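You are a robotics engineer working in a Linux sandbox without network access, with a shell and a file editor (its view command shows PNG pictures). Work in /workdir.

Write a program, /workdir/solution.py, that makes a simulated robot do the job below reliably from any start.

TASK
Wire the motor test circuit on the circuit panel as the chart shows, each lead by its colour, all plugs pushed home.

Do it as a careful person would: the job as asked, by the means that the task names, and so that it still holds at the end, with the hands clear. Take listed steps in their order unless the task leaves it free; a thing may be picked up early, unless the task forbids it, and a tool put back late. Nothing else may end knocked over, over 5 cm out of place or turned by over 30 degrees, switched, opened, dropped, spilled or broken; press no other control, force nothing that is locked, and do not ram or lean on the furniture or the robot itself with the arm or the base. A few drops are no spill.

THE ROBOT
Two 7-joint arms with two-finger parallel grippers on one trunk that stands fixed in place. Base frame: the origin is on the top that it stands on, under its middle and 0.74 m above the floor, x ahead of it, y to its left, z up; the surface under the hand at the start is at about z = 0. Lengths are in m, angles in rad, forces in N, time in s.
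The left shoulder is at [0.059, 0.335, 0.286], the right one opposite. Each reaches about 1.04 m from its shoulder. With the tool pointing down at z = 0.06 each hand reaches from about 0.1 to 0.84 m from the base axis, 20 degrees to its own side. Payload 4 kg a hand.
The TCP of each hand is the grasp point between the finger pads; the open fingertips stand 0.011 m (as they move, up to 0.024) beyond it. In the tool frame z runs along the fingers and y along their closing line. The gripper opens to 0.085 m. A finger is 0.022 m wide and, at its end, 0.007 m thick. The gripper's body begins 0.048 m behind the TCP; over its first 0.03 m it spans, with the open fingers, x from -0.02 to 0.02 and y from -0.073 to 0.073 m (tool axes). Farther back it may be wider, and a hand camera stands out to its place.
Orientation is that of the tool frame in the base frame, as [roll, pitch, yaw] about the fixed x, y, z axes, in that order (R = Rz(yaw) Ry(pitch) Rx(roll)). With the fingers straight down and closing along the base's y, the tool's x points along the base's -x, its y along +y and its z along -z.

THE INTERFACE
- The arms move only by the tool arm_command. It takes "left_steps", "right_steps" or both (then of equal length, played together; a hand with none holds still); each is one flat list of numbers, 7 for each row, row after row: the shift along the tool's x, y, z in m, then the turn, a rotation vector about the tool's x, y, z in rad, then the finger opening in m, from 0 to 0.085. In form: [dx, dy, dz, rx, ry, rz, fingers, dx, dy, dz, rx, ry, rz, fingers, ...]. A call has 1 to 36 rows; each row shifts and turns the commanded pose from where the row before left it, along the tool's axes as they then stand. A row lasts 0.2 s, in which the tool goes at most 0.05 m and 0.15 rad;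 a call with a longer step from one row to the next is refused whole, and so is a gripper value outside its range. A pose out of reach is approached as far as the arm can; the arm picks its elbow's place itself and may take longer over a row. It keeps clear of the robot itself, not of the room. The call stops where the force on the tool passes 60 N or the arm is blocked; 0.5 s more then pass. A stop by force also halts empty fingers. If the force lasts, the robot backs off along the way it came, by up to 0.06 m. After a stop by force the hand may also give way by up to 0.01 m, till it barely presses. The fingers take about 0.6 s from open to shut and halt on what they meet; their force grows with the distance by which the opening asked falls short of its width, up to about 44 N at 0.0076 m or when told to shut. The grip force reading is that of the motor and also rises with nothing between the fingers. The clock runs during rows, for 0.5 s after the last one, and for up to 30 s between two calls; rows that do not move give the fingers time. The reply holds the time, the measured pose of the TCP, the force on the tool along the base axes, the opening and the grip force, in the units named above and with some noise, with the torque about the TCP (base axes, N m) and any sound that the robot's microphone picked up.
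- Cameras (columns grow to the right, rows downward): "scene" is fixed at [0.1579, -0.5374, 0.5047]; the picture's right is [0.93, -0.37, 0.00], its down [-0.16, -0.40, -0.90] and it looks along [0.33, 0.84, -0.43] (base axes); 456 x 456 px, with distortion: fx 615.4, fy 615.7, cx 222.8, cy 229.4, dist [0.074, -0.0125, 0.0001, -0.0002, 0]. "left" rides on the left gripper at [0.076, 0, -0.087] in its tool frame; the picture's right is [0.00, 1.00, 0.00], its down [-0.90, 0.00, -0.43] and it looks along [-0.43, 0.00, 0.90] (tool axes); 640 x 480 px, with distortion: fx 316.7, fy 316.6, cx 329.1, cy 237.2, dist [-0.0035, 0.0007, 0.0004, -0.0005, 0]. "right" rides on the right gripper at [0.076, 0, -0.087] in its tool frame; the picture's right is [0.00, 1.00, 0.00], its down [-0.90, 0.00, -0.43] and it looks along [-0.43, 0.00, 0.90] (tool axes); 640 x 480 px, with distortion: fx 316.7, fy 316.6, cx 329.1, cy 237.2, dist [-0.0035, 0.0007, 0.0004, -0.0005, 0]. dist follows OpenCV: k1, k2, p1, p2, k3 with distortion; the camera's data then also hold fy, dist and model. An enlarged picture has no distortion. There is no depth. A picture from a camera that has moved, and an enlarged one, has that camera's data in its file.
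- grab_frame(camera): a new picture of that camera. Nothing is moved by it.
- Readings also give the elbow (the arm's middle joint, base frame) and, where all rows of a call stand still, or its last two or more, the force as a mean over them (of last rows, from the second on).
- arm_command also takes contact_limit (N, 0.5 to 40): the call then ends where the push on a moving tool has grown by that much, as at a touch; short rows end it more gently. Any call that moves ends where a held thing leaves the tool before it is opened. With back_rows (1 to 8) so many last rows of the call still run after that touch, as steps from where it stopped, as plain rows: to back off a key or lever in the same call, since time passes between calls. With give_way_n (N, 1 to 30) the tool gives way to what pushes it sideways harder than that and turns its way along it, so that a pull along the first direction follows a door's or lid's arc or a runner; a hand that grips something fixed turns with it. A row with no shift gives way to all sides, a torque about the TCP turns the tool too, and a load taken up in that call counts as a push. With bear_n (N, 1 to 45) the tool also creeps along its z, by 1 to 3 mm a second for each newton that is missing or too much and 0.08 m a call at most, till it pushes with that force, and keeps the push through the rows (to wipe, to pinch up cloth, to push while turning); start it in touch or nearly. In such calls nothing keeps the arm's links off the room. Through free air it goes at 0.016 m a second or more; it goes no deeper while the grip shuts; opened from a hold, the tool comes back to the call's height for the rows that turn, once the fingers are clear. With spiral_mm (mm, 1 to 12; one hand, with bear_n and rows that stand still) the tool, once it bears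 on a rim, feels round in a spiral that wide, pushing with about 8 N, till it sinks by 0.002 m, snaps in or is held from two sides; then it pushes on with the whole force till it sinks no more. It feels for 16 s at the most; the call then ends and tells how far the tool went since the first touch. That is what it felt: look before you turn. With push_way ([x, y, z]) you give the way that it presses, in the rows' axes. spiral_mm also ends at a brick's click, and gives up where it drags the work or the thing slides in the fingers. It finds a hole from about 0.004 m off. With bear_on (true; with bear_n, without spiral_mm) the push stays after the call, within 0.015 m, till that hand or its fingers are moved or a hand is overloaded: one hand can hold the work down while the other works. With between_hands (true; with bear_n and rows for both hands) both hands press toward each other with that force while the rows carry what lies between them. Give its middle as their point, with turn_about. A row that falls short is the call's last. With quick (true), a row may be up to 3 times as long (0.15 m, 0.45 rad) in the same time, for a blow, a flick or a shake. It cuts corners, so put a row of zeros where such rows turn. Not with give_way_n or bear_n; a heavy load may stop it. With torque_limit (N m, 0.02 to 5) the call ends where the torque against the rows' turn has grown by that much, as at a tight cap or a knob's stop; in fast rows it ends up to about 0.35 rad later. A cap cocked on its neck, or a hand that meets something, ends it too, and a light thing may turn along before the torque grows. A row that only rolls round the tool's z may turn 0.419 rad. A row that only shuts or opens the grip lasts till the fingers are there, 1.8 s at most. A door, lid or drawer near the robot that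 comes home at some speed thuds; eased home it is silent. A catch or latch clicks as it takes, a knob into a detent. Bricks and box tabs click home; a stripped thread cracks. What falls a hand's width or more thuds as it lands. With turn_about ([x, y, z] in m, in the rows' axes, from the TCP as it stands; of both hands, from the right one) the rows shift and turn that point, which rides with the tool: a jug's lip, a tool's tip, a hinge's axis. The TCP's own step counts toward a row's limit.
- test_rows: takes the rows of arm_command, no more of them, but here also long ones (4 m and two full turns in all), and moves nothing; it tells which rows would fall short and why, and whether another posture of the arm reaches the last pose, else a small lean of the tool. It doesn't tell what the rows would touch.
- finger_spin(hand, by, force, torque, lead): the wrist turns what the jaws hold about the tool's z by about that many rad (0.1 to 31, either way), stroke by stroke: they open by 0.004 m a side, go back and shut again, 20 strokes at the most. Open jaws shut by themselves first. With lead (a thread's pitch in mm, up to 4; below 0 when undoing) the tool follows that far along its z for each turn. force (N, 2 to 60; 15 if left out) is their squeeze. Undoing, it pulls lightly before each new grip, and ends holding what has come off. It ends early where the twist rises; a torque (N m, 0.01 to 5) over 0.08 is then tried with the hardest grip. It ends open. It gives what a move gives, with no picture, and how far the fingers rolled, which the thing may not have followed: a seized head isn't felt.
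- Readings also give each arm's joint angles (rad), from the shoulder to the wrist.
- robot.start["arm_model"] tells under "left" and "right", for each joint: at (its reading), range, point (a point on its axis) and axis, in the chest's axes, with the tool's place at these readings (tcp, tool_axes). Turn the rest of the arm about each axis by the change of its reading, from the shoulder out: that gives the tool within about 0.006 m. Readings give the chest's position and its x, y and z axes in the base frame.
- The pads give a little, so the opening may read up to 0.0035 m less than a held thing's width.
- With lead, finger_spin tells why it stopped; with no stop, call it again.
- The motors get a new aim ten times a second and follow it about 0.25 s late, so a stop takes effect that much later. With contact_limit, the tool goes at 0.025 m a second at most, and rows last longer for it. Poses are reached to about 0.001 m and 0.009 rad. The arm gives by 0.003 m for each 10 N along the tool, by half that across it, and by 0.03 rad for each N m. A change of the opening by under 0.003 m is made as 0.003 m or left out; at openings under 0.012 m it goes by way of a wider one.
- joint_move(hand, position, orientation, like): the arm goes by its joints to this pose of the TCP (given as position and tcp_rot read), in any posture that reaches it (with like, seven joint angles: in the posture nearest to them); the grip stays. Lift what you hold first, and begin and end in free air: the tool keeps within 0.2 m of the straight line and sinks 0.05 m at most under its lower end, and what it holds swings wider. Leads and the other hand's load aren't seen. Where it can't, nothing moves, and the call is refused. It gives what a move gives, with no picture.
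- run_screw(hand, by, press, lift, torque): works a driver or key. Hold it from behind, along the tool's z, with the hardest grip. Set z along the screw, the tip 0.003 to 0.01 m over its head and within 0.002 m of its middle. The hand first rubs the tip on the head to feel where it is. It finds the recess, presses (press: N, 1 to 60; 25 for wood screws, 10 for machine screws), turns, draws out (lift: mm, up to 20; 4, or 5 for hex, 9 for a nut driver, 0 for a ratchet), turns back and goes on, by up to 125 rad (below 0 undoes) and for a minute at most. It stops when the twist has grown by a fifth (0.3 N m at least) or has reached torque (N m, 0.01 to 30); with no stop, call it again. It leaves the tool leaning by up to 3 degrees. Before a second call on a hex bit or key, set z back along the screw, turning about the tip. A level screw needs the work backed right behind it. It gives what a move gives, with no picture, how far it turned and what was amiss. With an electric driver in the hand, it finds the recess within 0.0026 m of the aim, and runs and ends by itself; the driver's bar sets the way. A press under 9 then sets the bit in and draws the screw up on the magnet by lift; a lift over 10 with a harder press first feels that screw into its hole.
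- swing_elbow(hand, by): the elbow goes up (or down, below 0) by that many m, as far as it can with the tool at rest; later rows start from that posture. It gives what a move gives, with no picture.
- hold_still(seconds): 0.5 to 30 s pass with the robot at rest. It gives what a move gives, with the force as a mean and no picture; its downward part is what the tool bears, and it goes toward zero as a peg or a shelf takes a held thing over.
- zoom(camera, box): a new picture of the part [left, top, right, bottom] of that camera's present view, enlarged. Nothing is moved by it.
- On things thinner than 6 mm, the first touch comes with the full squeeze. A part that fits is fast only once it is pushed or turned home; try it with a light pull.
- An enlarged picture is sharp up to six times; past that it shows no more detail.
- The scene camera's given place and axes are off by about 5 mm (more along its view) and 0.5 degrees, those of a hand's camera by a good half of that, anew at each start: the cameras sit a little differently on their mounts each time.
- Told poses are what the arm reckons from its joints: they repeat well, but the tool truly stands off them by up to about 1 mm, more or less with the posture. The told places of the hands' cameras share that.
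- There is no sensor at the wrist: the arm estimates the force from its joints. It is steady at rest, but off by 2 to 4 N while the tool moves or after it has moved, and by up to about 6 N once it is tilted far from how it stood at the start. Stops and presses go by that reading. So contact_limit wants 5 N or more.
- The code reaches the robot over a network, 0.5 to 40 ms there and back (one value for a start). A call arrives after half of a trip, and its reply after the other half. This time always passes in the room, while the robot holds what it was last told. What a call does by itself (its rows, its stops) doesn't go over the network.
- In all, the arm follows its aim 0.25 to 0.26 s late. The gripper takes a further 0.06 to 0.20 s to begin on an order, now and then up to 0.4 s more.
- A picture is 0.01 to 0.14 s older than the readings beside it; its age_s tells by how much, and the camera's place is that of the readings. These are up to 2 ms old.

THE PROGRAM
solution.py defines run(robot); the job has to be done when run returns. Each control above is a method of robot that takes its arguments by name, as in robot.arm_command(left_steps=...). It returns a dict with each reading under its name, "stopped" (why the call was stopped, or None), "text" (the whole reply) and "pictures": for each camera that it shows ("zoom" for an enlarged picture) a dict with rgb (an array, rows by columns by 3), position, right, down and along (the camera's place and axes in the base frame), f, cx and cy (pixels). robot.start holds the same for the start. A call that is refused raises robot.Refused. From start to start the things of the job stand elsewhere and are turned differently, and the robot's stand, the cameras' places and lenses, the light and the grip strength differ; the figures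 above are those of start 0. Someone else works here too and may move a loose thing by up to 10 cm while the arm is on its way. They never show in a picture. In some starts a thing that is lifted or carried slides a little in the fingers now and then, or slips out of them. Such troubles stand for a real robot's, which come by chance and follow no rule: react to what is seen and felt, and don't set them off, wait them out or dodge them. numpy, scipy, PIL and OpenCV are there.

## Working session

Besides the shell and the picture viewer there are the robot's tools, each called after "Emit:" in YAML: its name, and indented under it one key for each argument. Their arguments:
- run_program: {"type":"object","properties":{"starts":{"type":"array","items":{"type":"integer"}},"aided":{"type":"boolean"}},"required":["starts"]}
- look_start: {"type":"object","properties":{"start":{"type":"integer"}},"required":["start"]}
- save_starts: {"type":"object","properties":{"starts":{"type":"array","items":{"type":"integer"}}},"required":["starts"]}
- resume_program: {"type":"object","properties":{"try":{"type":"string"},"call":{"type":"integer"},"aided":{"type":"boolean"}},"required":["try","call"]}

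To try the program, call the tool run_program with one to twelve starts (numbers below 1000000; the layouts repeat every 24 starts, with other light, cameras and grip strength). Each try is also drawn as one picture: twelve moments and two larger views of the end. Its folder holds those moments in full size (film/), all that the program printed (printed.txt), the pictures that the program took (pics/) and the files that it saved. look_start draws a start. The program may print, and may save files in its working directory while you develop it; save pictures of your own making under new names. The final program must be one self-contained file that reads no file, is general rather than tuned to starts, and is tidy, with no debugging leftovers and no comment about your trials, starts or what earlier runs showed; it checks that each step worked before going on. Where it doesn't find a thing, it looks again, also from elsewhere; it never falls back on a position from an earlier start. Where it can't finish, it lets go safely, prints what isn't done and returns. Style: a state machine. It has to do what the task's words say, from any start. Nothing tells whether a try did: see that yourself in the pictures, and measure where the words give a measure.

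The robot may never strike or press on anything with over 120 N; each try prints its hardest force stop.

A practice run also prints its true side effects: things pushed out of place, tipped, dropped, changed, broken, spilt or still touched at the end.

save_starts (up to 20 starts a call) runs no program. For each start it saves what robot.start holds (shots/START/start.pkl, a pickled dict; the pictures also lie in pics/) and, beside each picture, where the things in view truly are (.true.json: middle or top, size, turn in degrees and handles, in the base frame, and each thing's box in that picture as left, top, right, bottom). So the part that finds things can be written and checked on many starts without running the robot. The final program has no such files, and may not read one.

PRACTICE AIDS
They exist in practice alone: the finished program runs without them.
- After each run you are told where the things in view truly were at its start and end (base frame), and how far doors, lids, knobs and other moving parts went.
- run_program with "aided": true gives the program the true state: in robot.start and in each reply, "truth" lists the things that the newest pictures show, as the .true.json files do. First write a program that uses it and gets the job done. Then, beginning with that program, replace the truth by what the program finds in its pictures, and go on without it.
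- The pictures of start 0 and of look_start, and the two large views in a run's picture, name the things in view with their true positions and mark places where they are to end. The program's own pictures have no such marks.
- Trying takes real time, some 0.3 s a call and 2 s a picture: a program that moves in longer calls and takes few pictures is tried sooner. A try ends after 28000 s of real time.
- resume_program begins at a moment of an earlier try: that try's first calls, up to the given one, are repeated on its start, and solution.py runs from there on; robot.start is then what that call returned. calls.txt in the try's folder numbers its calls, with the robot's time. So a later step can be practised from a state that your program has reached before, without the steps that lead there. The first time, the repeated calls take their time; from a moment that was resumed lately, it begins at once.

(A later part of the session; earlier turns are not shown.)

```bash
cd /workdir; cp -r src tmp/src_v9; cat tmp/lg.sh; W=200 tmp/lg.sh 038:155 | tail -70; cat runs/038_start155/printed.txt | tail -20; grep -n "def standing_height" -A32 src/d_plugs.py; grep -n "def find_discs" -A45 src/c_vision.py
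```

```text
#!/bin/bash
# lg.sh run:start [from to]
d=/workdir/runs/${1%%:*}_start${1##*:}
awk -v a=${2:-0} -v b=${3:-99999} '/^[A-Z_]+ #/{n=substr($2,2)+0} n>=a&&n<=b' $d/log.txt | sed -e 's/arm_command: stopped in row [0-9]* (\(.\)[a-z]* hand): /\1:/; s/the [a-z]* tool went since the first touch: //; s/it sank and bears again[^[]*/sank /; s/the force on the tool changed */touch /; s/  */ /g' | grep -v "^ part \|touch \[\]$\|^ panel \[\|feel True\|plug is in\|make room\|>> chart" | sed -e 's/held \[[^]]*\] ang \([0-9-]*\) moved \[[^]]*\] /held a\1 d/; s/ w 1[01]\.[0-9]//; s/ tilt [0-9\/]*//; s/probe [^ ]* [^ ]* /p/; s/ F \[[^]]*\]//; s/#[0-9]* arm_command: \[.heard: snap.\]/snap/; s/#[0-9]* .:sank .*snap.*/snap/; s/meet \[[^]]*\]/meet/; s/ {.*}//; s/array//' | awk '/^[A-Z_]+ #/{printf "\n%s", $1 $2; next}{printf " |%s", $0}' | grep -v "^PICK#[0-9]* *|* *$\|^LET_STAND#[0-9]*$\|^RECOVER#[0-9]*$" | cut -c1-${W:-420}; echo

SURVEY#0
CALIBRATE#4 | cal rms 0.032 [12, 9, 10, 9, 10, 10]
READ#17
WATCH#19 | unroll left [-1. -0.3 -1.9 2.2 0.6 0.1 1.6] [ 0.2 0.2 -0.4 1.7 0.1 1.3 -2.2] | unroll right [ 0.9 -0.8 1.2 2.2 0.7 1.4 -0.1] [-1. -0.1 -0. 2.1 -0. 1.1 1. ] | blue METER - [0.248 0.16 0.006]
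APPROACH#27 | again 2 0.85 | [0.247 0.16 0.006] az -165 el 0 m 0.85 err [ 0.2 0. -0.5]
HAND_OVER#37 | meet (0, 20) | held a79 d1 m 0.69 err [-1.3 0.1 0.2]
INSERT#48 | held a17 d2 m 0.53 err [-1.7 0.9 -0.7] | p16.0 | p15.9 | p11.9 | sleeve None #63 | snap | home True n1 [-2. 0.8 1.5]
WATCH#68 | panel? [225.3 -79.2] -102.9 | blue MOTOR + [0.276 0.096 0.006] az 56 el 0 m 0.34 ('left', 1, 0, 0, 0, 0.007) True
APPROACH#72 | again 3 None | again 2 0.83 | again 2 0.79 | [0.273 0.096 0.01 ] az 50 el -34 m 0.79 err [-0.8 0.5 1.2]
HAND_OVER#87 | meet (0, 10) | held a82 d2 m 0.68 err [-2.1 -0.3 -0.1]
INSERT#97 | wind 81 | held a25 d5 m 0.68 err [-1.6 0.9 -0.2] | p12.2 | sleeve None #107 | snap | home True n3 [-2.1 0.4 -0.1]
WATCH#114 | red BATTERY + [0.239 0.297 0.006] az -161 el 0 m 0.62 ('left', 1, 20, -8, 0, 0.007) True
APPROACH#120 | [0.238 0.296 0.006] az -162 el 0 m 0.61 err [ 0.4 0.2 -0.5]
HAND_OVER#126 | meet (0, 10) | held a69 d1 m 0.62 err [-1.8 -0.8 -0. ]
INSERT#137 | held a4 d0 m 0.71 err [-0.3 0.3 0.8] | p12.7 | sleeve None #146 | snap | home True n2 [-0.1 0.3 1.3]
LET_STAND#149 | #151 arm_command: ['heard: pop']
WATCH#152 | red BATTERY + [0.238 0.296 0.006] az -162 el 0 m 0.61 ('left', 1, 20, -8, 0, 0.007) True
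INSPECT#152 | stands red None | stands blue 2.5 | stands blue -0.5 | stands red None | stands red None | stands red None | stands red None | stands red None
WATCH#181 | unroll right [ 1.5 -0.8 1.1 2.2 0.7 1.4 2.5] [-0.2 -0.1 0.2 2.1 0. 1.1 -2.7] | unroll right [ 2.2 -0.9 1.6 1.6 0.9 1.5 2.6] [-0.2 -0.1 0.2 2.1 0. 1.1 -2.7] | panel? [226.7 -81.1] -104.0 | 
APPROACH#189 | [0.209 0.187 0.011] az 134 el 7 m 0.59 err [ 0.5 -1. 3.3]
HAND_OVER#197 | meet (0, 10) | held a63 d7 m 0.66 err [-2.2 -0.3 0.1] |>> hand_over: the hands cannot meet
LAY_DOWN#207
WATCH#212 | panel? [226. -80.5] -104.1 | red SWITCH 2 [0.362 0.109 0.006] az 56 el 0 m 0.68 ('left', 1, 20, 8, 0, 0.034) False
APPROACH#216 | [0.362 0.109 0.006] az 57 el 0 m 0.57 err [-0.2 -0. -1.5]
PICK#219 | w 0.0
SHOVE#222 |>> shove: the fingers did not shut on the red plug alone
WATCH#228 | red SWITCH 2 [0.362 0.11 0.011] az 57 el 12 m 0.67 ('left', 1, -20, 8, 0, 0.012) False
APPROACH#234 | [0.363 0.109 0.006] az 57 el 0 m 0.53 err [-1.4 -1.4 -1.5]
PICK#237 | w 0.0
SHOVE#240 |>> shove: the fingers did not shut on the red plug alone
WATCH#246 | red SWITCH 2 [0.362 0.109 0.012] az 55 el 11 m 0.69 ('left', 1, -20, 0, 0, 0.012) False
APPROACH#252 | [0.362 0.108 0.013] az 55 el 12 m 0.66 err [-1.2 -0.1 4.2]
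PICK#254 | w 0.0
SHOVE#257 |>> shove: the fingers did not shut on the red plug alone
WATCH#265 | red SWITCH 2 [0.362 0.109 0.012] az 55 el 9 m 0.69 ('left', 1, 20, 0, 0, 0.034) False
APPROACH#271 | [0.363 0.108 0.006] az 55 el 0 m 0.61 err [-0.3 -0.7 -1.5]
LAY_DOWN#278
WATCH#283 | red SWITCH 2 [0.43 0.165 0.006] az 17 el 0 m 0.60 ('left', 1, 0, 0, 0, 0.007) True
APPROACH#289 | [0.43 0.165 0.006] az 18 el 0 m 0.57 err [-1.4 -0.3 -0.5]
HAND_OVER#295 | meet (0, 20) | held a89 d1 m 0.66 err [-2. 0.3 -0.1]
INSERT#305 | wind 57 | held a21 d1 m 0.49 err [-0.4 1.7 0.1] | p12.1 | sleeve None #315 | snap | home True n1 [-0.9 0.6 0.9]
WATCH#320 | yellow SWITCH 1 [0.361 0.241 0.006] az -160 el 0 m 0.50 ('left', 1, 0, 0, 0, 0.007) True
APPROACH#326 | [0.36 0.24 0.006] az -161 el 0 m 0.49 err [-0.2 -0.5 -0.5]
HAND_OVER#332 | meet (0, 20) | held a89 d1 m 0.61 err [-2.1 -0.3 -0.1]
INSERT#343 | held a22 d2 m 0.48 err [-0.3 -0.1 0.8] | p12.2 | sleeve None #354 | snap | home True n2 [-0.9 0. 0.3]
WATCH#360 | panel? [226.4 -80.7] -103.9 | yellow METER + [0.353 0.15 0.006] az 93 el 0 m 0.48 ('left', 1, 0, 0, 0, 0.007) True
APPROACH#364 | again 2 0.72 | again 2 0.69 | [0.352 0.152 0.005] az 91 el -13 m 0.69 err [-0.5 0.2 0.5]
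HAND_OVER#379 | meet (0, 10) | held a81 d1 m 0.56 err [-1.5 0.6 -0.4]
INSERT#389 | wind 85 | held a21 d1 m 0.67 err [-1. 0. 0.1] | p12.1 | sleeve (([ 0.966, 0.259, -0. ]), np.float64(0.006)) #398 | stroke | wind 85 | held a20 d1 m 0.67 err [-0.7 -0.3 -0.4] | p12.0 | sle
WATCH#418 | green BATTERY - [0.32 0.109 0.006] az -172 el 0 m 0.42 ('left', 1, 0, -8, 0, 0.007) True
APPROACH#425 | again 2 0.68 | [0.319 0.107 0.006] az -172 el 0 m 0.68 err [-0.2 -0.3 -0.5]
PICK#431 | w 21.6
SHOVE#434
WATCH#445 | green BATTERY - [0.326 0.12 0.006] az -170 el 0 m 0.52 ('left', 1, 0, 0, -10, 0.007) True
APPROACH#451 | [0.326 0.12 0.006] az -171 el 0 m 0.43 err [-0. -0.4 -0.5]
HAND_OVER#459 | meet (0, 20) | held a91 d1 m 0.67 err [-2.5 0.8 1. ]
INSERT#470 | held a19 d1 m 0.64 err [-1.7 0.4 0.9] | p12.5 | sleeve None #480 | snap | home True n1 [-0.6 -0.2 1.1]
WATCH#485 | green MOTOR - [0.342 0.081 0.006] az 40 el 0 m 0.38 ('left', 1, 0, 0, 0, 0.007) True
APPROACH#491 | [0.344 0.083 0.009] az 31 el -28 m 0.51 err [-1. -0.7 0.1]
HAND_OVER#501 | meet (0, 20) | held a79 d0 m 0.69 err [-2.2 0.2 -0.3] | meet (-60, 20) | held a81 d1 m 0.66 err [-1.4 -0.4 -1.5]
INSERT#518 | wind 131 | held a20 d0 m 0.75 err [-1.7 0.1 -1.1] | p15.4 | p15.8 | p11.7 | sleeve None #534 | snap | home True n1 [-2.4 0.2 1.2]
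WATCH#541 | green MOTOR - [0.344 0.083 0.009] az 31 el -28 m 0.51 ('left', 1, 10, 0, 0, 0.007) True
INSPECT#541 | stands blue 2.0 | stands blue -1.0 | stands red None | stands red 1.5 | stands yellow 1.5 | stands yellow 1.0 | stands green 1.5 | stands green 2.5 | stands red None | stands red None | 
WATCH#578 | green MOTOR - [0.344 0.083 0.009] az 31 el -28 m 0.51 ('left', 1, 10, 0, 0, 0.007) True |>> done: all plugs are home

hand_over: the hands cannot meet
shove: the fingers did not shut on the red plug alone
shove: the fingers did not shut on the red plug alone
shove: the fingers did not shut on the red plug alone
done: all plugs are home
t=1093 calls=580
174:def standing_height(view, colour, socket):
175-    """How far a plug that stands upright in a socket is from home; None if the view shows none."""
176-    aside = unit(np.cross(view.eye - socket, UP))
177-    heights, shifts = grid(np.arange(-0.002, PIN, MM / 2), np.arange(-2, 2.1, 0.5) * MM).reshape(-1, 3).T[:2]
178-    matcher = Matcher([view], colour, Plug(socket + MM * UP, -UP), MM)
179-    if not matcher.parts:
180-        return None
181-    fronts = socket + np.outer(heights, UP) + np.outer(shifts, aside)
182-    scores = matcher(fronts, np.tile(-UP, (len(fronts), 1)))[0] - 10 * np.abs(heights)
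183-    return heights[scores.argmax()] if scores.max() > 0.3 else None
184-
185-
186-def cord_across(views, socket):
187-    """The level way and the distance from a socket to a cord that lies across it in all these views, or None."""
188-    ways, distances = np.repeat(LIES[:24], 8, axis=0), np.tile(np.arange(8) * MM, 24)
189-    beside = np.multiply.outer(MM * np.r_[-13:-8, 9:14], np.cross(ways, UP))
190-    points = socket + 0.002 * UP + distances[:, None] * ways + beside
191-    scores = np.min([[view.sample(view.tint(colour), points).reshape(2, 5, -1).mean(1).min(0) for colour in COLOURS]
192-                     for view in views], axis=0).max(0)
193-    return (ways[scores.argmax()], distances[scores.argmax()]) if scores.max() > 0.45 else None
194-
195-
196-def cord_at_pin(views, plug):
197-    """The level way and the distance from an upright plug's pin to a cord under its sleeve, or None.
198-
199-    Arcs of many bends and slopes, low over the panel, are tried in all views.
200-    """
201-    turn, distance, height, bend, slope = np.array(list(itertools.product(
202-        range(24), (0.003, 0.0045, 0.006), np.arange(0.002, 0.009, 0.002), (-70, -35, 0, 35), (-0.4, 0, 0.4)))).T
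203-    ways, along = LIES[turn.astype(int)], np.arange(-14, 15, 2)[:, None, None] * MM
204-    arcs = (plug.front * (1, 1, 0) + (distance[:, None] + bend[:, None] * along ** 2 / 2) * ways
205-            + along * np.cross(ways, UP) + (FACE + np.maximum(height[:, None] + slope[:, None] * along, 0.002)) * UP)
206-    scores = []
199:def find_discs(view, face, middles, radius, reach=0.005):
200-    """Where the discs that should be near these middles on a face are in the picture; NaN if unsure."""
201-    step = 0.25 * MM
202-    count = int((radius + reach) / step) + 9
203-    patch = grid(*[np.arange(-count, count + 1) * step] * 2)
204-    out = (np.linalg.norm(patch, axis=-1) - radius) / (0.55 * MM)
205-    kernel = out * np.exp(-out ** 2 / 2)
206-    kernel = np.where(kernel > 0, kernel / kernel[kernel > 0].sum(), -kernel / kernel[kernel < 0].sum())
207-    ring = np.array([heading(a) for a in range(0, 360, 10)]) * [[[radius - MM]], [[radius + MM]]]
208-    found = np.full((len(middles), 2), np.nan)
209-    for index, middle in enumerate(middles):
210-        if not view.shows(place(face, middle + ring[1])).all():
211-            continue
212-        shade = view.sample(view.whiteness, place(face, middle + patch))
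213-        fit = cv2.filter2D(shade, -1, kernel)
214-        spot = middle + patch[0, 0] + step * peak(fit, np.linalg.norm(patch, axis=-1)[1:-1, 1:-1] < reach)
215-        inner, outer = view.sample(view.whiteness, place(face, spot + ring))
216-        if (outer - inner).min() > 0.05 * np.median(outer) and outer.min() > 0.7 * np.median(outer):
217-            found[index] = view.project(place(face, spot))
218-    return found
219-
220-
221-def fit_pose(view, pose, points, pixels, least=3):
222-    """The pose on the table that brings a thing's points to these pixels; None if they disagree."""
223-    good = ~np.isnan(pixels[:, 0])
224-    if good.sum() < least:
225-        return None
226-    size = view.pixel_size(pose[:3, 3]) / MM
227-
228-    def misses(change):
229-        seen = view.project(place(pose @ on_table(*change), points[good]))
230-        return np.append(size * (seen - pixels[good]), 30 * change[2])
231-
232-    fit = least_squares(misses, np.zeros(3), loss="soft_l1", f_scale=0.5, x_scale=0.01)
233-    return pose @ on_table(*fit.x) if np.median(np.abs(fit.fun)) < 0.9 else None
234-
235-
236-SOCKET_POINTS = np.array(list(SOCKETS.values()))
237-DOT_POINTS = DRAWING_MIDDLE + DRAWING_SCALE * SOCKET_POINTS * (1, 1, 0)
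238-
239-
240-def turned(pose, degrees):
241-    return [pose @ on_table(0, 0, np.radians(each)) for each in degrees]
242-
243-
244-def search_panel(view, near=None):
```

```bash
cd /workdir; sed -n 146,156p runs/038_start155/calls.txt | cut -c1-260; cat tmp/rv.py; cat dev.py | head -150
```

```text
146 277.0 s zoom
147 279.6 s arm_command
148 281.7 s arm_command
149 283.8 s arm_command
150 284.9 s arm_command
151 287.3 s arm_command
152 288.8 s arm_command
153 292.2 s arm_command
154 294.8 s arm_command
155 294.8 s zoom
156 294.9 s zoom
exec(open('/workdir/tmp/lib.py').read())
# rv.py cols scale run:start a-b c ... [run:start ...]
ims=[]
for a in sys.argv[3:]:
    if ':' in a: r=a; continue
    lo,hi=(a.split('-')*2)[:2]
    ims+=[draw(load_view(r,n)) for n in numbers(r) if int(lo)<=n<=int(hi)]
sheet(ims,int(sys.argv[1]),float(sys.argv[2]))


# ---- development only
import time as _time, pickle as _pickle
np.set_printoptions(precision=3, suppress=True, linewidth=200)
_truth = {}
def _true_plug(job, colour, plug):
    T = [t for t in _truth.get('t') or [] if t['name'] == colour + ' plug']
    if not T: return ''
    t = min(T, key=lambda t: np.linalg.norm(plug.at(0.0095) - t['centre']))
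    return 'err %s tilt %.0f/%s' % (((plug.at(0.0095) - t['centre']) * 1000).round(1), np.degrees(np.arcsin(abs(plug.axis[2]))), t.get('tilt'))
class _Spy:
    def __init__(s, robot): s.r = robot; s.n = 0; s.start = robot.start; s.Refused = robot.Refused
    def __getattr__(s, k):
        f = getattr(s.r, k)
        def g(**kw):
            s.n += 1; r = f(**kw)
            if r.get('truth') is not None: _truth['t'] = r['truth']
            if r.get('stopped') or 'heard' in r.get('text', ''):
                t = r['text']
                if 'blocked' in (r.get('stopped') or ''): _log('  joints', r['left_joint angles'], r['right_joint angles'], r['left_elbow'], r['right_elbow'])
                _log('  #%d %s: %s %s' % (s.n, k, (r.get('stopped') or '')[:60], [l[:70] for l in t.split('\n') if 'heard' in l or 'since' in l]))
            return r
        return g
_lines = []
def _log(*a):
    _lines.append(' '.join(str(x) for x in a)); open('log.txt', 'a').write(_lines[-1] + '\n')
_print = print
def print(*a):
    _log('>>', *a)
    if not str(a[0]).startswith('chart') and ' plug is in ' not in str(a[0]): _print(str(a[0])[:110])
def _wrap(name):
    f = getattr(Job, name)
    def g(self, *a):
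        rig = self.rig; t0 = _time.process_time()
        _log('%s #%d t=%.0f' % (name.upper(), rig.robot.n, rig.reading['t']))
        _pickle.dump(_state(self, name), open('state_%d.pkl' % rig.robot.n, 'wb'))
        try: return f(self, *a)
        finally:
            if name == 'approach' and self.errand:
                e = self.errand; _log('  ', e.plug.front, 'az %.0f el %.0f m %.2f' % (azimuth(e.plug.axis), np.degrees(np.arcsin(e.plug.axis[2])), e.plug.match), _true_plug(self, e.colour, e.plug))
            if name == 'pick': _log('   w %.1f' % (rig.width(self.errand.pinch.hand) * 1000))
            if name == 'watch' and self.errand and self.errand.pinch:
                e = self.errand; _log('  ', e.colour, e.socket, e.plug.front, 'az %.0f el %.0f m %.2f' % (azimuth(e.plug.axis), np.degrees(np.arcsin(e.plug.axis[2])), e.plug.match), tuple(e.pinch.__dict__.values()), e.direct, {c[0]: len(p) for c, p in self.loose.items()})
            if _time.process_time() - t0 > 6: _log('   cpu %.0f' % (_time.process_time() - t0))
    g.__name__ = name; setattr(Job, name, g)
def _flat(x):
    if isinstance(x, (Plug, Pinch, Errand, Room)): return ('@', type(x).__name__, {k: _flat(v) for k, v in x.__dict__.items()})
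    if isinstance(x, dict): return {k: _flat(v) for k, v in x.items()}
    if isinstance(x, list): return [_flat(v) for v in x]
    if isinstance(x, tuple): return tuple(_flat(v) for v in x)
    return x
def _unflat(x):
    if isinstance(x, tuple) and len(x) == 3 and isinstance(x[0], str) and x[0] == '@': return globals()[x[1]](**{k: _unflat(v) for k, v in x[2].items()})
    if isinstance(x, dict): return {k: _unflat(v) for k, v in x.items()}
    if isinstance(x, list): return [_unflat(v) for v in x]
    if isinstance(x, tuple): return tuple(_unflat(v) for v in x)
    return x
def _state(job, name):
    rig = job.rig
    return _flat(dict(job={k: v for k, v in job.__dict__.items() if k not in ('rig', 'planner', 'views', 'survey', 'surveyed')}, mount=rig.mount, opening=rig.opening, state=name, n=rig.robot.n, model=rig.robot.start['arm_model'], reading={k: v for k, v in rig.reading.items() if k not in ('pictures', 'truth')}))
for _n in 'survey seek_chart calibrate read watch approach pick shove hand_over insert let_stand lay_down recover inspect press unplug'.split(): _wrap(_n)
def _after(cls, name, say):
    f = getattr(cls, name) if cls else globals()[name]
    def g(*a, **k):
        r = f(*a, **k); say(r, *a); return r
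    setattr(cls, name, g) if cls else globals().__setitem__(name, g)
_mh = Job.measure_held
def _measure(self, first, *a):
    b = self.held; p = _mh(self, first, *a); h = self.held
    if not p: _log('   held not seen'); return p
    _log('   held', (h.front * 1000).round(1)[::2], 'ang %.0f' % np.degrees(np.arctan2(h.axis[0], h.axis[2])), 'moved', ((h.front - b.front) * 1000).round(1)[::2], '%.0f' % angle_between(h.axis, b.axis), 'm %.2f' % p.match, 'w %.1f' % (self.rig.width(self.holder) * 1000), _true_plug(self, self.errand.colour, p)); return p
Job.measure_held = _measure
_after(None, 'calibrate', lambda r, *a: _log('   cal rms %.3f' % (r[2] * 1000), [int(np.isfinite(p).sum() // 2) for _, _, p in a[0]]))
_after(Job, 'refine_walls', lambda r, s: _log('   walls %.3f %.3f' % (s.room.walls['back'][1], s.room.walls['left'][1])))
_after(None, 'standing_height', lambda r, v, c, *a: _log('   stands', c, r if r is None else round(r * 1000, 1)))
_after(Job, 'relocate_panel', lambda r, s, *a: _log('   panel' + '?' * (not r), (s.room.panel[:2, 3] * 1000).round(1), '%.1f' % azimuth(s.room.panel[:3, 0])))
_after(Job, 'feel_in', lambda r, s, c: _log('   feel', r, 'cam %.0f' % c))
_after(Job, 'cord_in_way', lambda r, *a: r and _log('   cord', r))
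_after(Job, 'cord_under_sleeve', lambda r, s, *a: (_log('   sleeve', r, '#%d' % s.rig.robot.n), _pickle.dump((s.rig.robot.n, _flat(s.held.moved(s.rig.pose(s.holder)))), open('sleeves.pkl', 'ab'))))
_after(Job, 'push_aside', lambda r, *a: _log('   stroke'))
_after(None, 'find_again', lambda r, v, *a: (len(v) == 2 or not r) and _log('   again', len(v), r and round(r.match, 2)))
_fi = Job.feel_in
def _feel(self, camera):
    play = Rig.play
    def play2(rig, hand, poses, **k):
        r = play(rig, hand, poses, **k)
        if k.get('contact_limit') == 7:
            d = rotate(place(rig.pose(hand), self.held.front) - self.room.socket(self.errand.socket), UP, -camera) * 1000
            _log('   probe %.1f %.1f %.1f' % tuple(d))
        return r
    Rig.play = play2
    try: return _fi(self, camera)
    finally: Rig.play = play
Job.feel_in = _feel
_ph = Job.push_home
def _ph2(s):
    n = s.rig.robot.n; r = _ph(s)
    _log('   home', bool(r), 'n%d' % (s.rig.robot.n - n - 1), ((place(s.rig.pose(s.holder), s.held.front) - s.room.socket(s.errand.socket)) * 1000).round(1), 'F', s.rig.force(s.holder)); return r
Job.push_home = _ph2
_after(Rig, 'take_view', lambda r, s, h, *a: r or _log('   no view', h))
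_unroll = Rig.unroll
def _unroll2(self, hand, **k):
    a = self.stance(hand).joints; n = self.robot.n; _unroll(self, hand, **k)
    if self.robot.n > n: _log('   unroll', hand, a.round(1), self.stance(hand).joints.round(1))
Rig.unroll = _unroll2
_after(Rig, 'make_room', lambda r, s, h, *a: _log('   make room', h))
_after(Planner, 'meeting', lambda r, s, g, *a: r and g.pose[2, 3] > 0 and s.rig.opening[g.hand] == 0 and _log('   meet', r.path[-1][:3, 3], tuple(r.takeover.__dict__.values())))
_play = Rig.play
_ins = Planner.insertion
def _ins2(self, stance, held, socket, seated, other, leash, tried=None):
    r = _ins(self, stance, held, socket, seated, other, leash, tried or ())
    if r and leash and tried is not None: _log('   wind %.0f' % winding([stance.pose, *r[0]], leash[0]))
    return r
Planner.insertion = _ins2
_after(Rig, 'attempt', lambda r, s, h, *a: r or _log('   GAVE UP', h))
_sp = Rig.sure_part
def _sp2(self, hand, poses):
    r = _sp(self, hand, poses)
    if r < len(poses): _log('   part %s%d/%d' % (hand[0], r, len(poses)))
    return r
Rig.sure_part = _sp2
def _play2(self, hand, poses, **k):
    a = self.stance(hand); o = self.stance(OTHER[hand]); r = _play(self, hand, poses, **k)
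    if len(poses) > 4: _pickle.dump((self.robot.n, hand, a.joints, a.pose, np.array(poses), self.stance(hand).joints, r, o.joints), open('moves.pkl', 'ab'))
    return r
Rig.play = _play2
_look = Rig.look
def _look2(self, hand, *a):
    v = _look(self, hand, *a)
    _pickle.dump(dict(hand=hand, tool=v.tool, mount=self.mount[hand], screens=v.screens, f=v.focus, cx=v.middle[0], cy=v.middle[1], truth=_truth.get('t')), open('view_%d.pkl' % self.robot.n, 'wb')); return v
Rig.look = _look2
Job.MOST_TROUBLES = 12
_RESUME = None
def run(robot):
    spy = _Spy(robot)
    if _RESUME:
        s = min((_unflat(_pickle.loads(__import__('base64').b64decode(x))) for x in _RESUME), key=lambda s: abs(s['reading']['t'] - robot.start['t']))
        spy.start = {**s['reading'], **robot.start, 'arm_model': s['model']}; spy.n = s['n']
    job = Job(spy)
    if _RESUME:
        job.__dict__.update(s['job']); job.rig.room = job.planner.room = job.room; job.rig.mount = s['mount']; job.rig.opening = s['opening']
        job.retaken = getattr(job, 'retaken', [])
        job.survey = lambda: job.watch if s['state'] == 'watch' else getattr(job, s['state'])
    try: job.run()
    finally: _print('t=%.0f calls=%d' % (job.rig.reading['t'], job.rig.robot.n))
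```

```bash
cd /workdir; cat src/a_geometry.py src/f_plans.py
```

```text
"""Wire the motor test circuit as the chart shows.

A plug lies flat but has to go in upright, so one hand picks it up by the front of
its sleeve, and the other takes it over from behind and pushes it into its socket.
"""
import contextlib
import functools
import heapq
import itertools
from dataclasses import dataclass, field

import cv2
import numpy as np
from scipy.optimize import least_squares
from scipy.spatial.distance import cdist
from scipy.spatial.transform import Rotation

MM = 0.001
UP = np.array([0.0, 0.0, 1.0])
OTHER = {"left": "right", "right": "left"}

# The panel, in its own axes: x to its right, y to its far edge, z up from the table.
PANEL_HALF = np.array([0.136, 0.099])
FACE = 0.040
PARTS = ("BATTERY", "SWITCH", "LAMP", "BUZZER", "METER", "MOTOR")
SOCKETS = {
    f"{part} {('12' if part == 'SWITCH' else '+-')[pole]}": np.array(
        [0.0861 * (index % 3 - 1) + 0.034 * (pole - 0.5), (0.031, -0.061)[index // 3], FACE])
    for index, part in enumerate(PARTS) for pole in (0, 1)}
COLLAR = 0.0075
# Middle and half size of the part that belongs to each pair of sockets.
PART_PLACES = MM * np.array([(-86, 68, 30, 17), (0, 68, 16, 10), (86, 68, 8, 8),
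                             (-86, -24, 13, 13), (0, -24, 27, 18), (86, -24, 17, 17)])

# The chart is a leaning card with a drawing of the panel; its origin is under its middle.
CHART_WIDTH, CHART_LENGTH, CHART_SLOPE = 0.42, 0.30, np.radians(62)
DRAWING_MIDDLE, DRAWING_SCALE = np.array([-0.0592, 0.1442, 0]), 1.106

PIN, PLUG_BODY, SLEEVE = 0.016, 0.035, 0.011
FINGERTIP = 0.024


class Trouble(Exception):
    """A step did not work."""


# ---------------------------------------------------------------- geometry

def unit(vector):
    return vector / np.linalg.norm(vector, axis=-1, keepdims=True)


def heading(degrees, down=0.0):
    """The direction with this azimuth that points so many degrees downward."""
    a, b = np.radians(degrees), np.radians(down)
    return np.array([np.cos(a) * np.cos(b), np.sin(a) * np.cos(b), -np.sin(b)])


def azimuth(vector):
    return np.degrees(np.arctan2(vector[1], vector[0]))


def angle_between(a, b):
    return np.degrees(np.arccos(np.clip(unit(a) @ unit(b), -1, 1)))


def rotate(vector, axis, degrees):
    return Rotation.from_rotvec(np.radians(degrees) * axis).apply(vector)


def across(vector, axis):
    """The direction at right angles to axis that is nearest to vector."""
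    return unit(vector - axis * (axis @ vector) + 1e-9)


def frame(origin, z, x):
    """The pose at origin with this z axis, and with its x axis as near to x as it can be."""
    z = unit(np.asarray(z, float))
    x = across(x, z)
    pose = np.eye(4)
    pose[:3] = np.column_stack([x, np.cross(z, x), z, origin])
    return pose


def motion(shift=(0, 0, 0), turn=(0, 0, 0)):
    pose = np.eye(4)
    pose[:3, :3] = cv2.Rodrigues(np.asarray(turn, float))[0]
    pose[:3, 3] = shift
    return pose


def on_table(x, y, yaw):
    return motion((x, y, 0), (0, 0, yaw))


def shifted(pose, offset):
    moved = pose.copy()
    moved[:3, 3] += offset
    return moved


def inverse(pose):
    return np.linalg.inv(pose)


def place(pose, points):
    return np.asarray(points) @ pose[:3, :3].T + pose[:3, 3]


def turn_of(matrix):
    return Rotation.from_matrix(matrix).as_rotvec()


def gap(a, b):
    """Distance and angle (rad) between two poses."""
    cosine = (np.trace(a[:3, :3].T @ b[:3, :3]) - 1) / 2
    return np.linalg.norm(a[:3, 3] - b[:3, 3]), np.arccos(np.clip(cosine, -1, 1))


def box_distance(points, boxes):
    """Signed distance from each point to the nearest of the boxes, given as (low, high)."""
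    x, y, z = (np.abs(points[..., axis, None] - boxes[:, :, axis].mean(1)) - np.ptp(boxes[:, :, axis], axis=1) / 2
               for axis in range(3))
    outside = np.sqrt(np.maximum(x, 0) ** 2 + np.maximum(y, 0) ** 2 + np.maximum(z, 0) ** 2)
    return (outside + np.minimum(np.maximum(np.maximum(x, y), z), 0)).min(-1)


def segment_distance(points, a, b):
    share = np.clip((points - a) @ (b - a) / ((b - a) @ (b - a)), 0, 1)
    return np.linalg.norm(points - a - share[..., None] * (b - a), axis=-1)


def box_points(boxes, spacing):
    """Points along the edges of the boxes."""
    found = []
    for low, high in boxes:
        counts = np.ceil((high - low) / spacing).astype(int) + 1
        grid = np.stack(np.meshgrid(*map(np.linspace, low, high, counts)), -1).reshape(-1, 3)
        found.append(grid[(np.isclose(grid, low) | np.isclose(grid, high)).sum(1) >= 2])
    return np.vstack(found)


def tilt_and_yaw(pose):
    """A tool's orientation as a tilt from straight down, and a yaw before that tilt."""
    z = pose[:3, 2]
    axis = np.cross(-UP, z)
    tilt = axis * np.arctan2(np.linalg.norm(axis), -z[2]) / max(np.linalg.norm(axis), 1e-9)
    return tilt, np.radians(azimuth(Rotation.from_rotvec(-tilt).apply(pose[:3, 0])))


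def sweep(start, end, pace=0.04, long_way=False):
    """Poses, one for each row, that lead straight from start to end and ease in and out."""
    (tilt0, yaw0), (tilt1, yaw1) = tilt_and_yaw(start), tilt_and_yaw(end)
    yaw = (yaw1 - yaw0 + np.pi) % (2 * np.pi) - np.pi
    if long_way:
        yaw -= np.copysign(2 * np.pi, yaw)
    rows = max(gap(start, end)[0] / pace, np.hypot(yaw, np.linalg.norm(tilt1 - tilt0)) / 0.125)
    steps = np.r_[0.5, np.ones(int(rows)), 0.5] if rows > 1 else np.ones(1)
    share = (np.cumsum(steps) / steps.sum())[:, None]
    turns = (Rotation.from_rotvec(tilt0 + share * (tilt1 - tilt0))
             * Rotation.from_rotvec((yaw0 + share * yaw) * UP))
    poses = np.tile(np.eye(4), (len(share), 1, 1))
    poses[:, :3, :3] = turns.as_matrix() @ np.diag([1.0, -1.0, -1.0])
    poses[:, :3, 3] = start[:3, 3] + share * (end[:3, 3] - start[:3, 3])
    return list(poses)


def chain(*poses, pace=0.025):
    return [step for a, b in zip(poses, poses[1:]) for step in sweep(a, b, pace)]


def climb(score, start, spread, rounds=12, crowd=120):
    """The parameters near start at which score, a function of many of them at once, is highest."""
    noise = np.random.default_rng(0).standard_normal((rounds, crowd // 2, len(start)))
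    middle, cover = np.array(start, float), np.diag(np.square(spread))
    for draws in noise:
        steps = np.vstack([draws, -draws]) @ np.linalg.cholesky(cover).T
        best = steps[np.argsort(-score(middle + steps))[:crowd // 7]]
        middle = middle + best.mean(0)
        cover = 0.8 * best.T @ best / len(best) + 0.2 * cover
    return middle


# ---------------------------------------------------------------- grips and plans

BITE = 0.007
HOVER = motion((0, 0, -0.07))
APPROACH = motion((0.025, 0, -0.045))
SAFE_HEIGHT = 0.16
LEASH = 0.265
# Places round a socket's middle at which the pin feels for the hole.
PROBES = [MM * reach * heading(turn)
          for reach, turns in ((0, [0]), (1.3, (0, 180, 240, 120, 60, 300)), (2.4, (180, 0))) for turn in turns]
JAW_BOXES = np.vstack([HAND_BOXES, gripper_boxes(SLEEVE)[:FINGER_BOXES]])
JAW_POINTS = box_points(JAW_BOXES[[0, 1, 2, 3, -4, -3]], 0.004)
BODY_POINTS = box_points(HAND_BOXES[FINGER_BOXES:], 0.012)


def raised(pose):
    return shifted(pose, max(SAFE_HEIGHT - pose[2, 3], 0.01) * UP)


def plug_clearance(poses, plugs):
    """How near the gripper comes to any of the plugs."""
    if not plugs:
        return 1.0
    behind, radius = MM * np.array([(-14, 2), (-7, 2), (3, 5.5), (11, 5.5), (19, 5.5), (27, 4), (33, 3)]).T
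    points = np.array([plug.at(behind) for plug in plugs])
    return min((box_distance(place(inverse(pose), points), HAND_BOXES) - radius).min() for pose in poses)


@dataclass(frozen=True)
class Pinch:
    """A way to take a lying plug from above.

    side is 1 with the camera over the pin and -1 with it over the cord. The tool leans toward
    the cord, rolls round the plug and is skewed against it by so many degrees, and its pads
    reach as far as bite behind the sleeve's front face.
    """
    hand: str
    side: int
    lean: float
    roll: float
    skew: float
    bite: float

    @property
    def cost(self):
        return (0.8 * (self.hand == "right") + 0.35 * (self.side < 0) + abs(self.lean) / 40
                + min(abs(self.roll) / 20, 0.6) + abs(self.skew) / 25 + 30 * max(self.bite - 0.022, 0))

    def pose(self, plug, room):
        """The tool's pose, as deep as the ground allows, or None."""
        over = rotate(across(UP, plug.axis), plug.axis, self.roll)
        axis, lean = rotate(plug.axis, over, self.skew), np.radians(self.lean)
        down, onward = np.sin(lean) * axis - np.cos(lean) * over, np.cos(lean) * axis + np.sin(lean) * over
        tip = plug.at(self.bite) + 0.011 * onward if lean >= 0 else plug.at(self.bite - 0.022) - 0.011 * onward
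        for depth in np.arange(5, 1.9, -0.25) * MM:
            pose = frame(tip + (depth / np.cos(lean) - FINGERTIP) * down, down, self.side * onward)
            if room.ground_distance(place(pose, FINGER_POINTS)).min() > (0.8 if self.roll else 1.4) * MM:
                return pose
        return None


def pinches(plug, for_hand_over):
    """The ways to take a plug, the most promising first."""
    rolls = (0, -8, 8) if abs(plug.axis[2]) < 0.5 else range(-150, 181, 30)
    shapes = ((0, 10, 20, 30, 45), rolls, (0, -10, 10), [BITE]) if for_hand_over else (
        (0, -20, 20, -40, 40, 60), rolls, (0, -20, 20), (0.022, 0.012, 0.034))
    return sorted(itertools.starmap(Pinch, itertools.product(OTHER, (1, -1), *shapes)), key=lambda each: each.cost)


def between_jaws(plug):
    """A plug in tool axes, as the jaws set it when they shut."""
    return Plug(plug.front * (1, 0, 1), unit(plug.axis * (1, 0, 1)))


@dataclass(frozen=True)
class Takeover:
    """A way to take a held plug from behind.

    The taker's camera is twisted round the plug, away from the giver, and its tool leans
    against the plug, by so many degrees.
    """
    twist: float
    lean: float

    @property
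    def cost(self):
        return 0.3 * bool(self.twist) + abs(self.twist) / 400 + abs(self.lean - 20) / 50

    def plug_frame(self, held):
        return frame(held.front, held.axis, rotate(across(-UP, held.axis), held.axis, self.twist))

    def pose(self, held):
        """The taker's pose in the giver's tool axes, or None if the hands would meet."""
        grip = self.plug_frame(held) @ motion(turn=(0, -np.radians(self.lean), 0)) @ motion(-FINGERTIP * UP)
        for stick_out in np.arange(11.5, 16.6, 0.5) * MM:
            pose = shifted(grip, -stick_out * held.axis)
            if box_distance(place(pose, JAW_POINTS), JAW_BOXES).min() > 1.8 * MM:
                gaps = [box_distance(place(each, BODY_POINTS), HAND_BOXES).min() for each in (pose, pose @ APPROACH)]
                return pose if min(gaps) > 0.008 else None
        return None


TAKEOVERS, STRAIGHT_TAKEOVERS = ([Takeover(twist, lean) for twist in (0, -60, 60, -80, 80, -110, 110) for lean in leans]
                                 for leans in ((20, 10), (4,)))


def winding(poses, anchor):
    """By how many degrees a held cord, which leaves opposite the camera, is wound round the hand after these poses."""
    turns = [(azimuth(pose[:3, 3] - anchor) - azimuth(pose[:3, 0]) + 180) % 360 - 180 for pose in poses]
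    return abs(np.degrees(np.unwrap(np.radians(turns))[-1]))


@dataclass
class Meeting:
    """How a plug changes hands: the giver's path and the taker's grip."""
    path: list
    takeover: Takeover


class Planner:
    """Finds moves that the arms can make, without moving them."""

    def __init__(self, rig):
        self.rig, self.room = rig, rig.room

    def reach_down(self, stance, grip, other):
        """The path to over a grip near the table, and the stance when lifted again; or None."""
        rig, top = self.rig, raised(grip @ HOVER)
        if not rig.arms[stance.hand].within_reach(np.array([grip, grip @ HOVER, top])).all():
            return None
        if rig.clearance([grip], other, None) < 0 or not (found := rig.route(stance, top, other)):
            return None
        lifted = rig.trace(found[1], chain(top, grip @ HOVER, grip, grip @ HOVER, top), other)
        return lifted and (found[0] + chain(top, grip @ HOVER), lifted)

    def shoving(self, stance, pinch, plug, away, other, seated):
        """The poses in which shut fingertips, a little off its line, push a plug back by its pin; or None."""
        axis = across(plug.axis, UP)
        ahead = plug.front + (PIN + BITE + 0.006) * axis + 0.004 * away
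        ahead[2] = SLEEVE / 2 + FACE * (plug.front[2] > FACE)
        start = Pinch(pinch.hand, pinch.side, pinch.lean, 0, 0, BITE).pose(Plug(ahead, axis), self.room)
        for length in (0.05, 0.035, 0.022) if start is not None else ():
            stroke = [start, *sweep(start, shifted(start, -length * axis), 0.005)]
            path = chain(stance.pose, start @ HOVER, start, stroke[-1], stroke[-1] @ HOVER, pace=0.02)
            if plug_clearance(path, seated) > 0.002 and self.rig.trace(stance, path, other):
                return stroke
        return None

    def upright(self, held, socket, height, camera):
        """The tool's pose that holds a plug's front face so high over a socket, its camera at an azimuth."""
        wanted = frame(self.room.socket(socket) + height * UP, -UP, heading(camera))
        return wanted @ inverse(frame(held.front, held.axis, heading(0)))

    def insertion(self, stance, held, socket, seated, other, leash, tried=()):
        """The path to over a socket and the camera's azimuth there, or None.

        The cord leaves the fingers opposite the camera. It should go off the panel, toward the
        rest of the lead if that still lies beside the panel, and not wind round the hand.
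        """
        def cost(camera):
            top = self.upright(held, socket, 0.075, camera)
            return (abs(camera - best) + 20 * (round(camera - best) % 30 > 0)
                    + 3 * (max(winding([top], leash[0]) - 95, 0) if leash else 0)
                    + 500 * sum(angle_between(heading(camera), heading(old)) < 45 for old in tried))

        outward = (0 if leash else -1, np.sign(SOCKETS[socket][1]), 0)
        best, wound = azimuth(-self.room.panel[:3, :3] @ outward), None
        for camera in sorted(best + np.arange(-165, 181, 15), key=cost):
            top, home = (self.upright(held, socket, height, camera) for height in (0.075, 0))
            if not self.rig.arms[stance.hand].within_reach(home) or plug_clearance([home], seated) < 0.002:
                continue
            found = self.rig.route(stance, top, other, leash)
            if found and self.rig.trace(found[1], chain(top, home, home @ HOVER), other):
                if not leash or winding([stance.pose, *found[0]], leash[0]) < 185:
                    return found[0], camera
                wound = wound or (found[0], camera)
        return wound

    def stroke(self, held, socket, camera, way, distance, seated):
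        """The poses that draw the pin that way over a socket, just clear of the face, from before a cord on."""
        poses, low = [], self.upright(held, socket, PIN + 0.0014, camera)
        for reach in np.arange(distance - 0.0055, 0.026, 0.002):
            pose, pin = shifted(low, reach * way), self.room.socket(socket) + reach * way + 0.007 * UP
            if (self.room.ground_distance(pin[None])[0] < 0.004 or plug_clearance([pose], seated) < MM
                    or any(np.linalg.norm(pin - plug.front) < 0.016 for plug in seated)):
                break
            poses.append(pose)
        return poses

    def meeting_frames(self, giver):
        """Plug frames for a handover, with x toward the taker's camera, and their costs."""
        edge = place(self.room.panel, (-PANEL_HALF[0], 0, 0))[1]
        sign = 1 if giver == "left" else -1
        x, y, z, turn, pitch, roll = np.array(list(itertools.product(
            (0.28, 0.32, 0.36, 0.40, 0.44), np.arange(-0.24, 0.121, 0.04), (0.17, 0.21),
            (-45, -20, 0, 20, 45), (10, 25, 40), (-45, -22, 0, 22, 45)))).T
        frames = np.tile(np.eye(4), (len(x), 1, 1))
        angles = np.column_stack([90 * sign + turn, 90 + pitch, 180 + roll])
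        frames[:, :3, :3] = Rotation.from_euler("ZYZ", angles, degrees=True).as_matrix()
        frames[:, :3, 3] = np.column_stack([x, edge + y, z])
        costs = (4 * np.abs(x - 0.36) + 2.5 * np.abs(y - 0.12) + 4 * (z - 0.17) + np.abs(turn) / 100
                 + np.abs(pitch - 25) / 100 + np.abs(roll) / 200)
        return frames, costs

    def meeting(self, giver, held, taker, socket, seated, leash, takeovers=TAKEOVERS):
        """A handover, from the stances giver and taker, after which the plug can go into its socket."""
        rig, options = self.rig, []
        frames, costs = self.meeting_frames(giver.hand)
        costs += 0.15 * np.random.default_rng(0).random(len(costs))
        if leash:
            costs[np.linalg.norm(frames[:, :3, 3] - leash[0], axis=1) > leash[1]] = np.inf
        for takeover in takeovers:
            if (grip := takeover.pose(held)) is None:
                continue
            gives = frames @ inverse(takeover.plug_frame(held))
            total, fit = costs + takeover.cost, np.isfinite(costs)
            for hand, poses in ((giver.hand, gives), (giver.hand, gives @ HOVER),
                                (taker.hand, gives @ grip), (taker.hand, gives @ grip @ APPROACH)):
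                wrists = poses[:, :3, 3] - 0.31 * poses[:, :3, 2]
                fit &= rig.arms[hand].within_reach(poses) & (self.room.side_distance(wrists) > 0.07)
                fit &= poses[:, 2, 2] < -0.25
                total += np.maximum(poses[:, 2, 2] + 0.65, 0)
            best = np.flatnonzero(fit)[np.argsort(total[fit])][:400]
            for rank, index in enumerate(best[np.unique(np.geomspace(1, len(best), 24).astype(int) - 1)]
                                         if len(best) else []):
                options.append((total[index] + 0.03 * rank, gives[index], grip, takeover))
        for _, give, grip, takeover in sorted(options, key=lambda option: option[0])[:60]:
            take = give @ grip
            if rig.clearance([give, take], None, 0.1).min() < 0:
                continue
            path, giving = rig.route(giver, give, taker, leash) or (None, None)
            near = giving and rig.route(taker, take @ APPROACH, giving)
            taking = near and rig.trace(near[1], chain(take @ APPROACH, take), giving)
            gone = taking and rig.trace(giving, chain(give, give @ HOVER), taking)
            if gone and self.insertion(taking, held.moved(inverse(grip)), socket, seated, gone, leash):
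                return Meeting(path, takeover)
        return None

    def laying(self, stance, held, other, others, leash, avoid):
        """The path to over a free place where a held plug is easy to take, and the pose that lays it there."""
        rig = self.rig
        edge = place(self.room.panel, (-PANEL_HALF[0], 0, 0))[1]
        now, options = held.moved(stance.pose), []
        for x, y, yaw in itertools.product(np.arange(0.24, 0.47, 0.03), edge + np.arange(0.05, 0.25, 0.03),
                                           range(0, 360, 30)):
            plug = Plug(np.array([x, y, SLEEVE / 2 + MM]), heading(yaw))
            if leash and np.linalg.norm(plug.at(PLUG_BODY) - leash[0]) > leash[1] - 0.02:
                continue
            away = unit((plug.front - leash[0]) * (1, 1, 0)) if leash else heading(135)
            space = min([np.linalg.norm(plug.middle - each.middle) for each in [*others, *avoid]] + [0.07])
            options.append((angle_between(plug.axis, away) / 120 + angle_between(plug.axis, now.axis) / 300
                            + 3 * abs(x - 0.36) + 2 * abs(y - edge - 0.14) - 25 * space, plug))
        options = [plug for _, plug in sorted(options, key=lambda option: option[0]) if self.is_handy(plug)][:40]
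        poses = []
        for pitch, plug, side in itertools.product((0, 15, 30, 50, 75), options, (1, -1)):
            rise = max((PIN * np.sin(np.radians(pitch)) - 0.003), 0)
            wanted = frame(plug.front + rise * UP, heading(azimuth(plug.axis), pitch), np.cross(UP, plug.axis))
            poses.append(wanted @ inverse(frame(held.front, held.axis, np.array([0, side, 0]))))
        lowest = now.ends[now.ends[:, 2].argmin()]
        poses += [shifted(stance.pose, plug.front + rise * UP - lowest) for rise in (0, 0.02) for plug in options]
        for pose in poses:
            if pose[2, 2] > -0.4 or rig.clearance([pose], other, None) < 0 or plug_clearance([pose], others) < 0:
                continue
            top = raised(pose @ HOVER)
            found = rig.route(stance, top, other, leash)
            if found and rig.trace(found[1], chain(top, pose, pose @ HOVER), other):
                return found[0], pose
        return None

    def is_handy(self, plug):
        """Whether the left hand can take a plug that lies so, with its tool upright."""
        grip = frame(plug.front + 0.02 * UP, -UP, plug.axis)
        return (self.rig.arms["left"].within_reach(np.array([grip, shifted(grip, 0.02 * heading(180))])).all()
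                and self.room.side_distance(plug.front[None] + 0.1 * UP)[0] > 0.11)
```

```bash
cd /workdir; export OMP_NUM_THREADS=1; python tmp/rv.py 3 0.6 038:155 139-146 155-156; ls runs/038_start155/film | head -20
```

```text
00_0s.png
01_59s.png
02_86s.png
03_136s.png
04_198s.png
05_255s.png
06_367s.png
07_459s.png
08_634s.png
09_866s.png
10_961s.png
11_1093s.png
```

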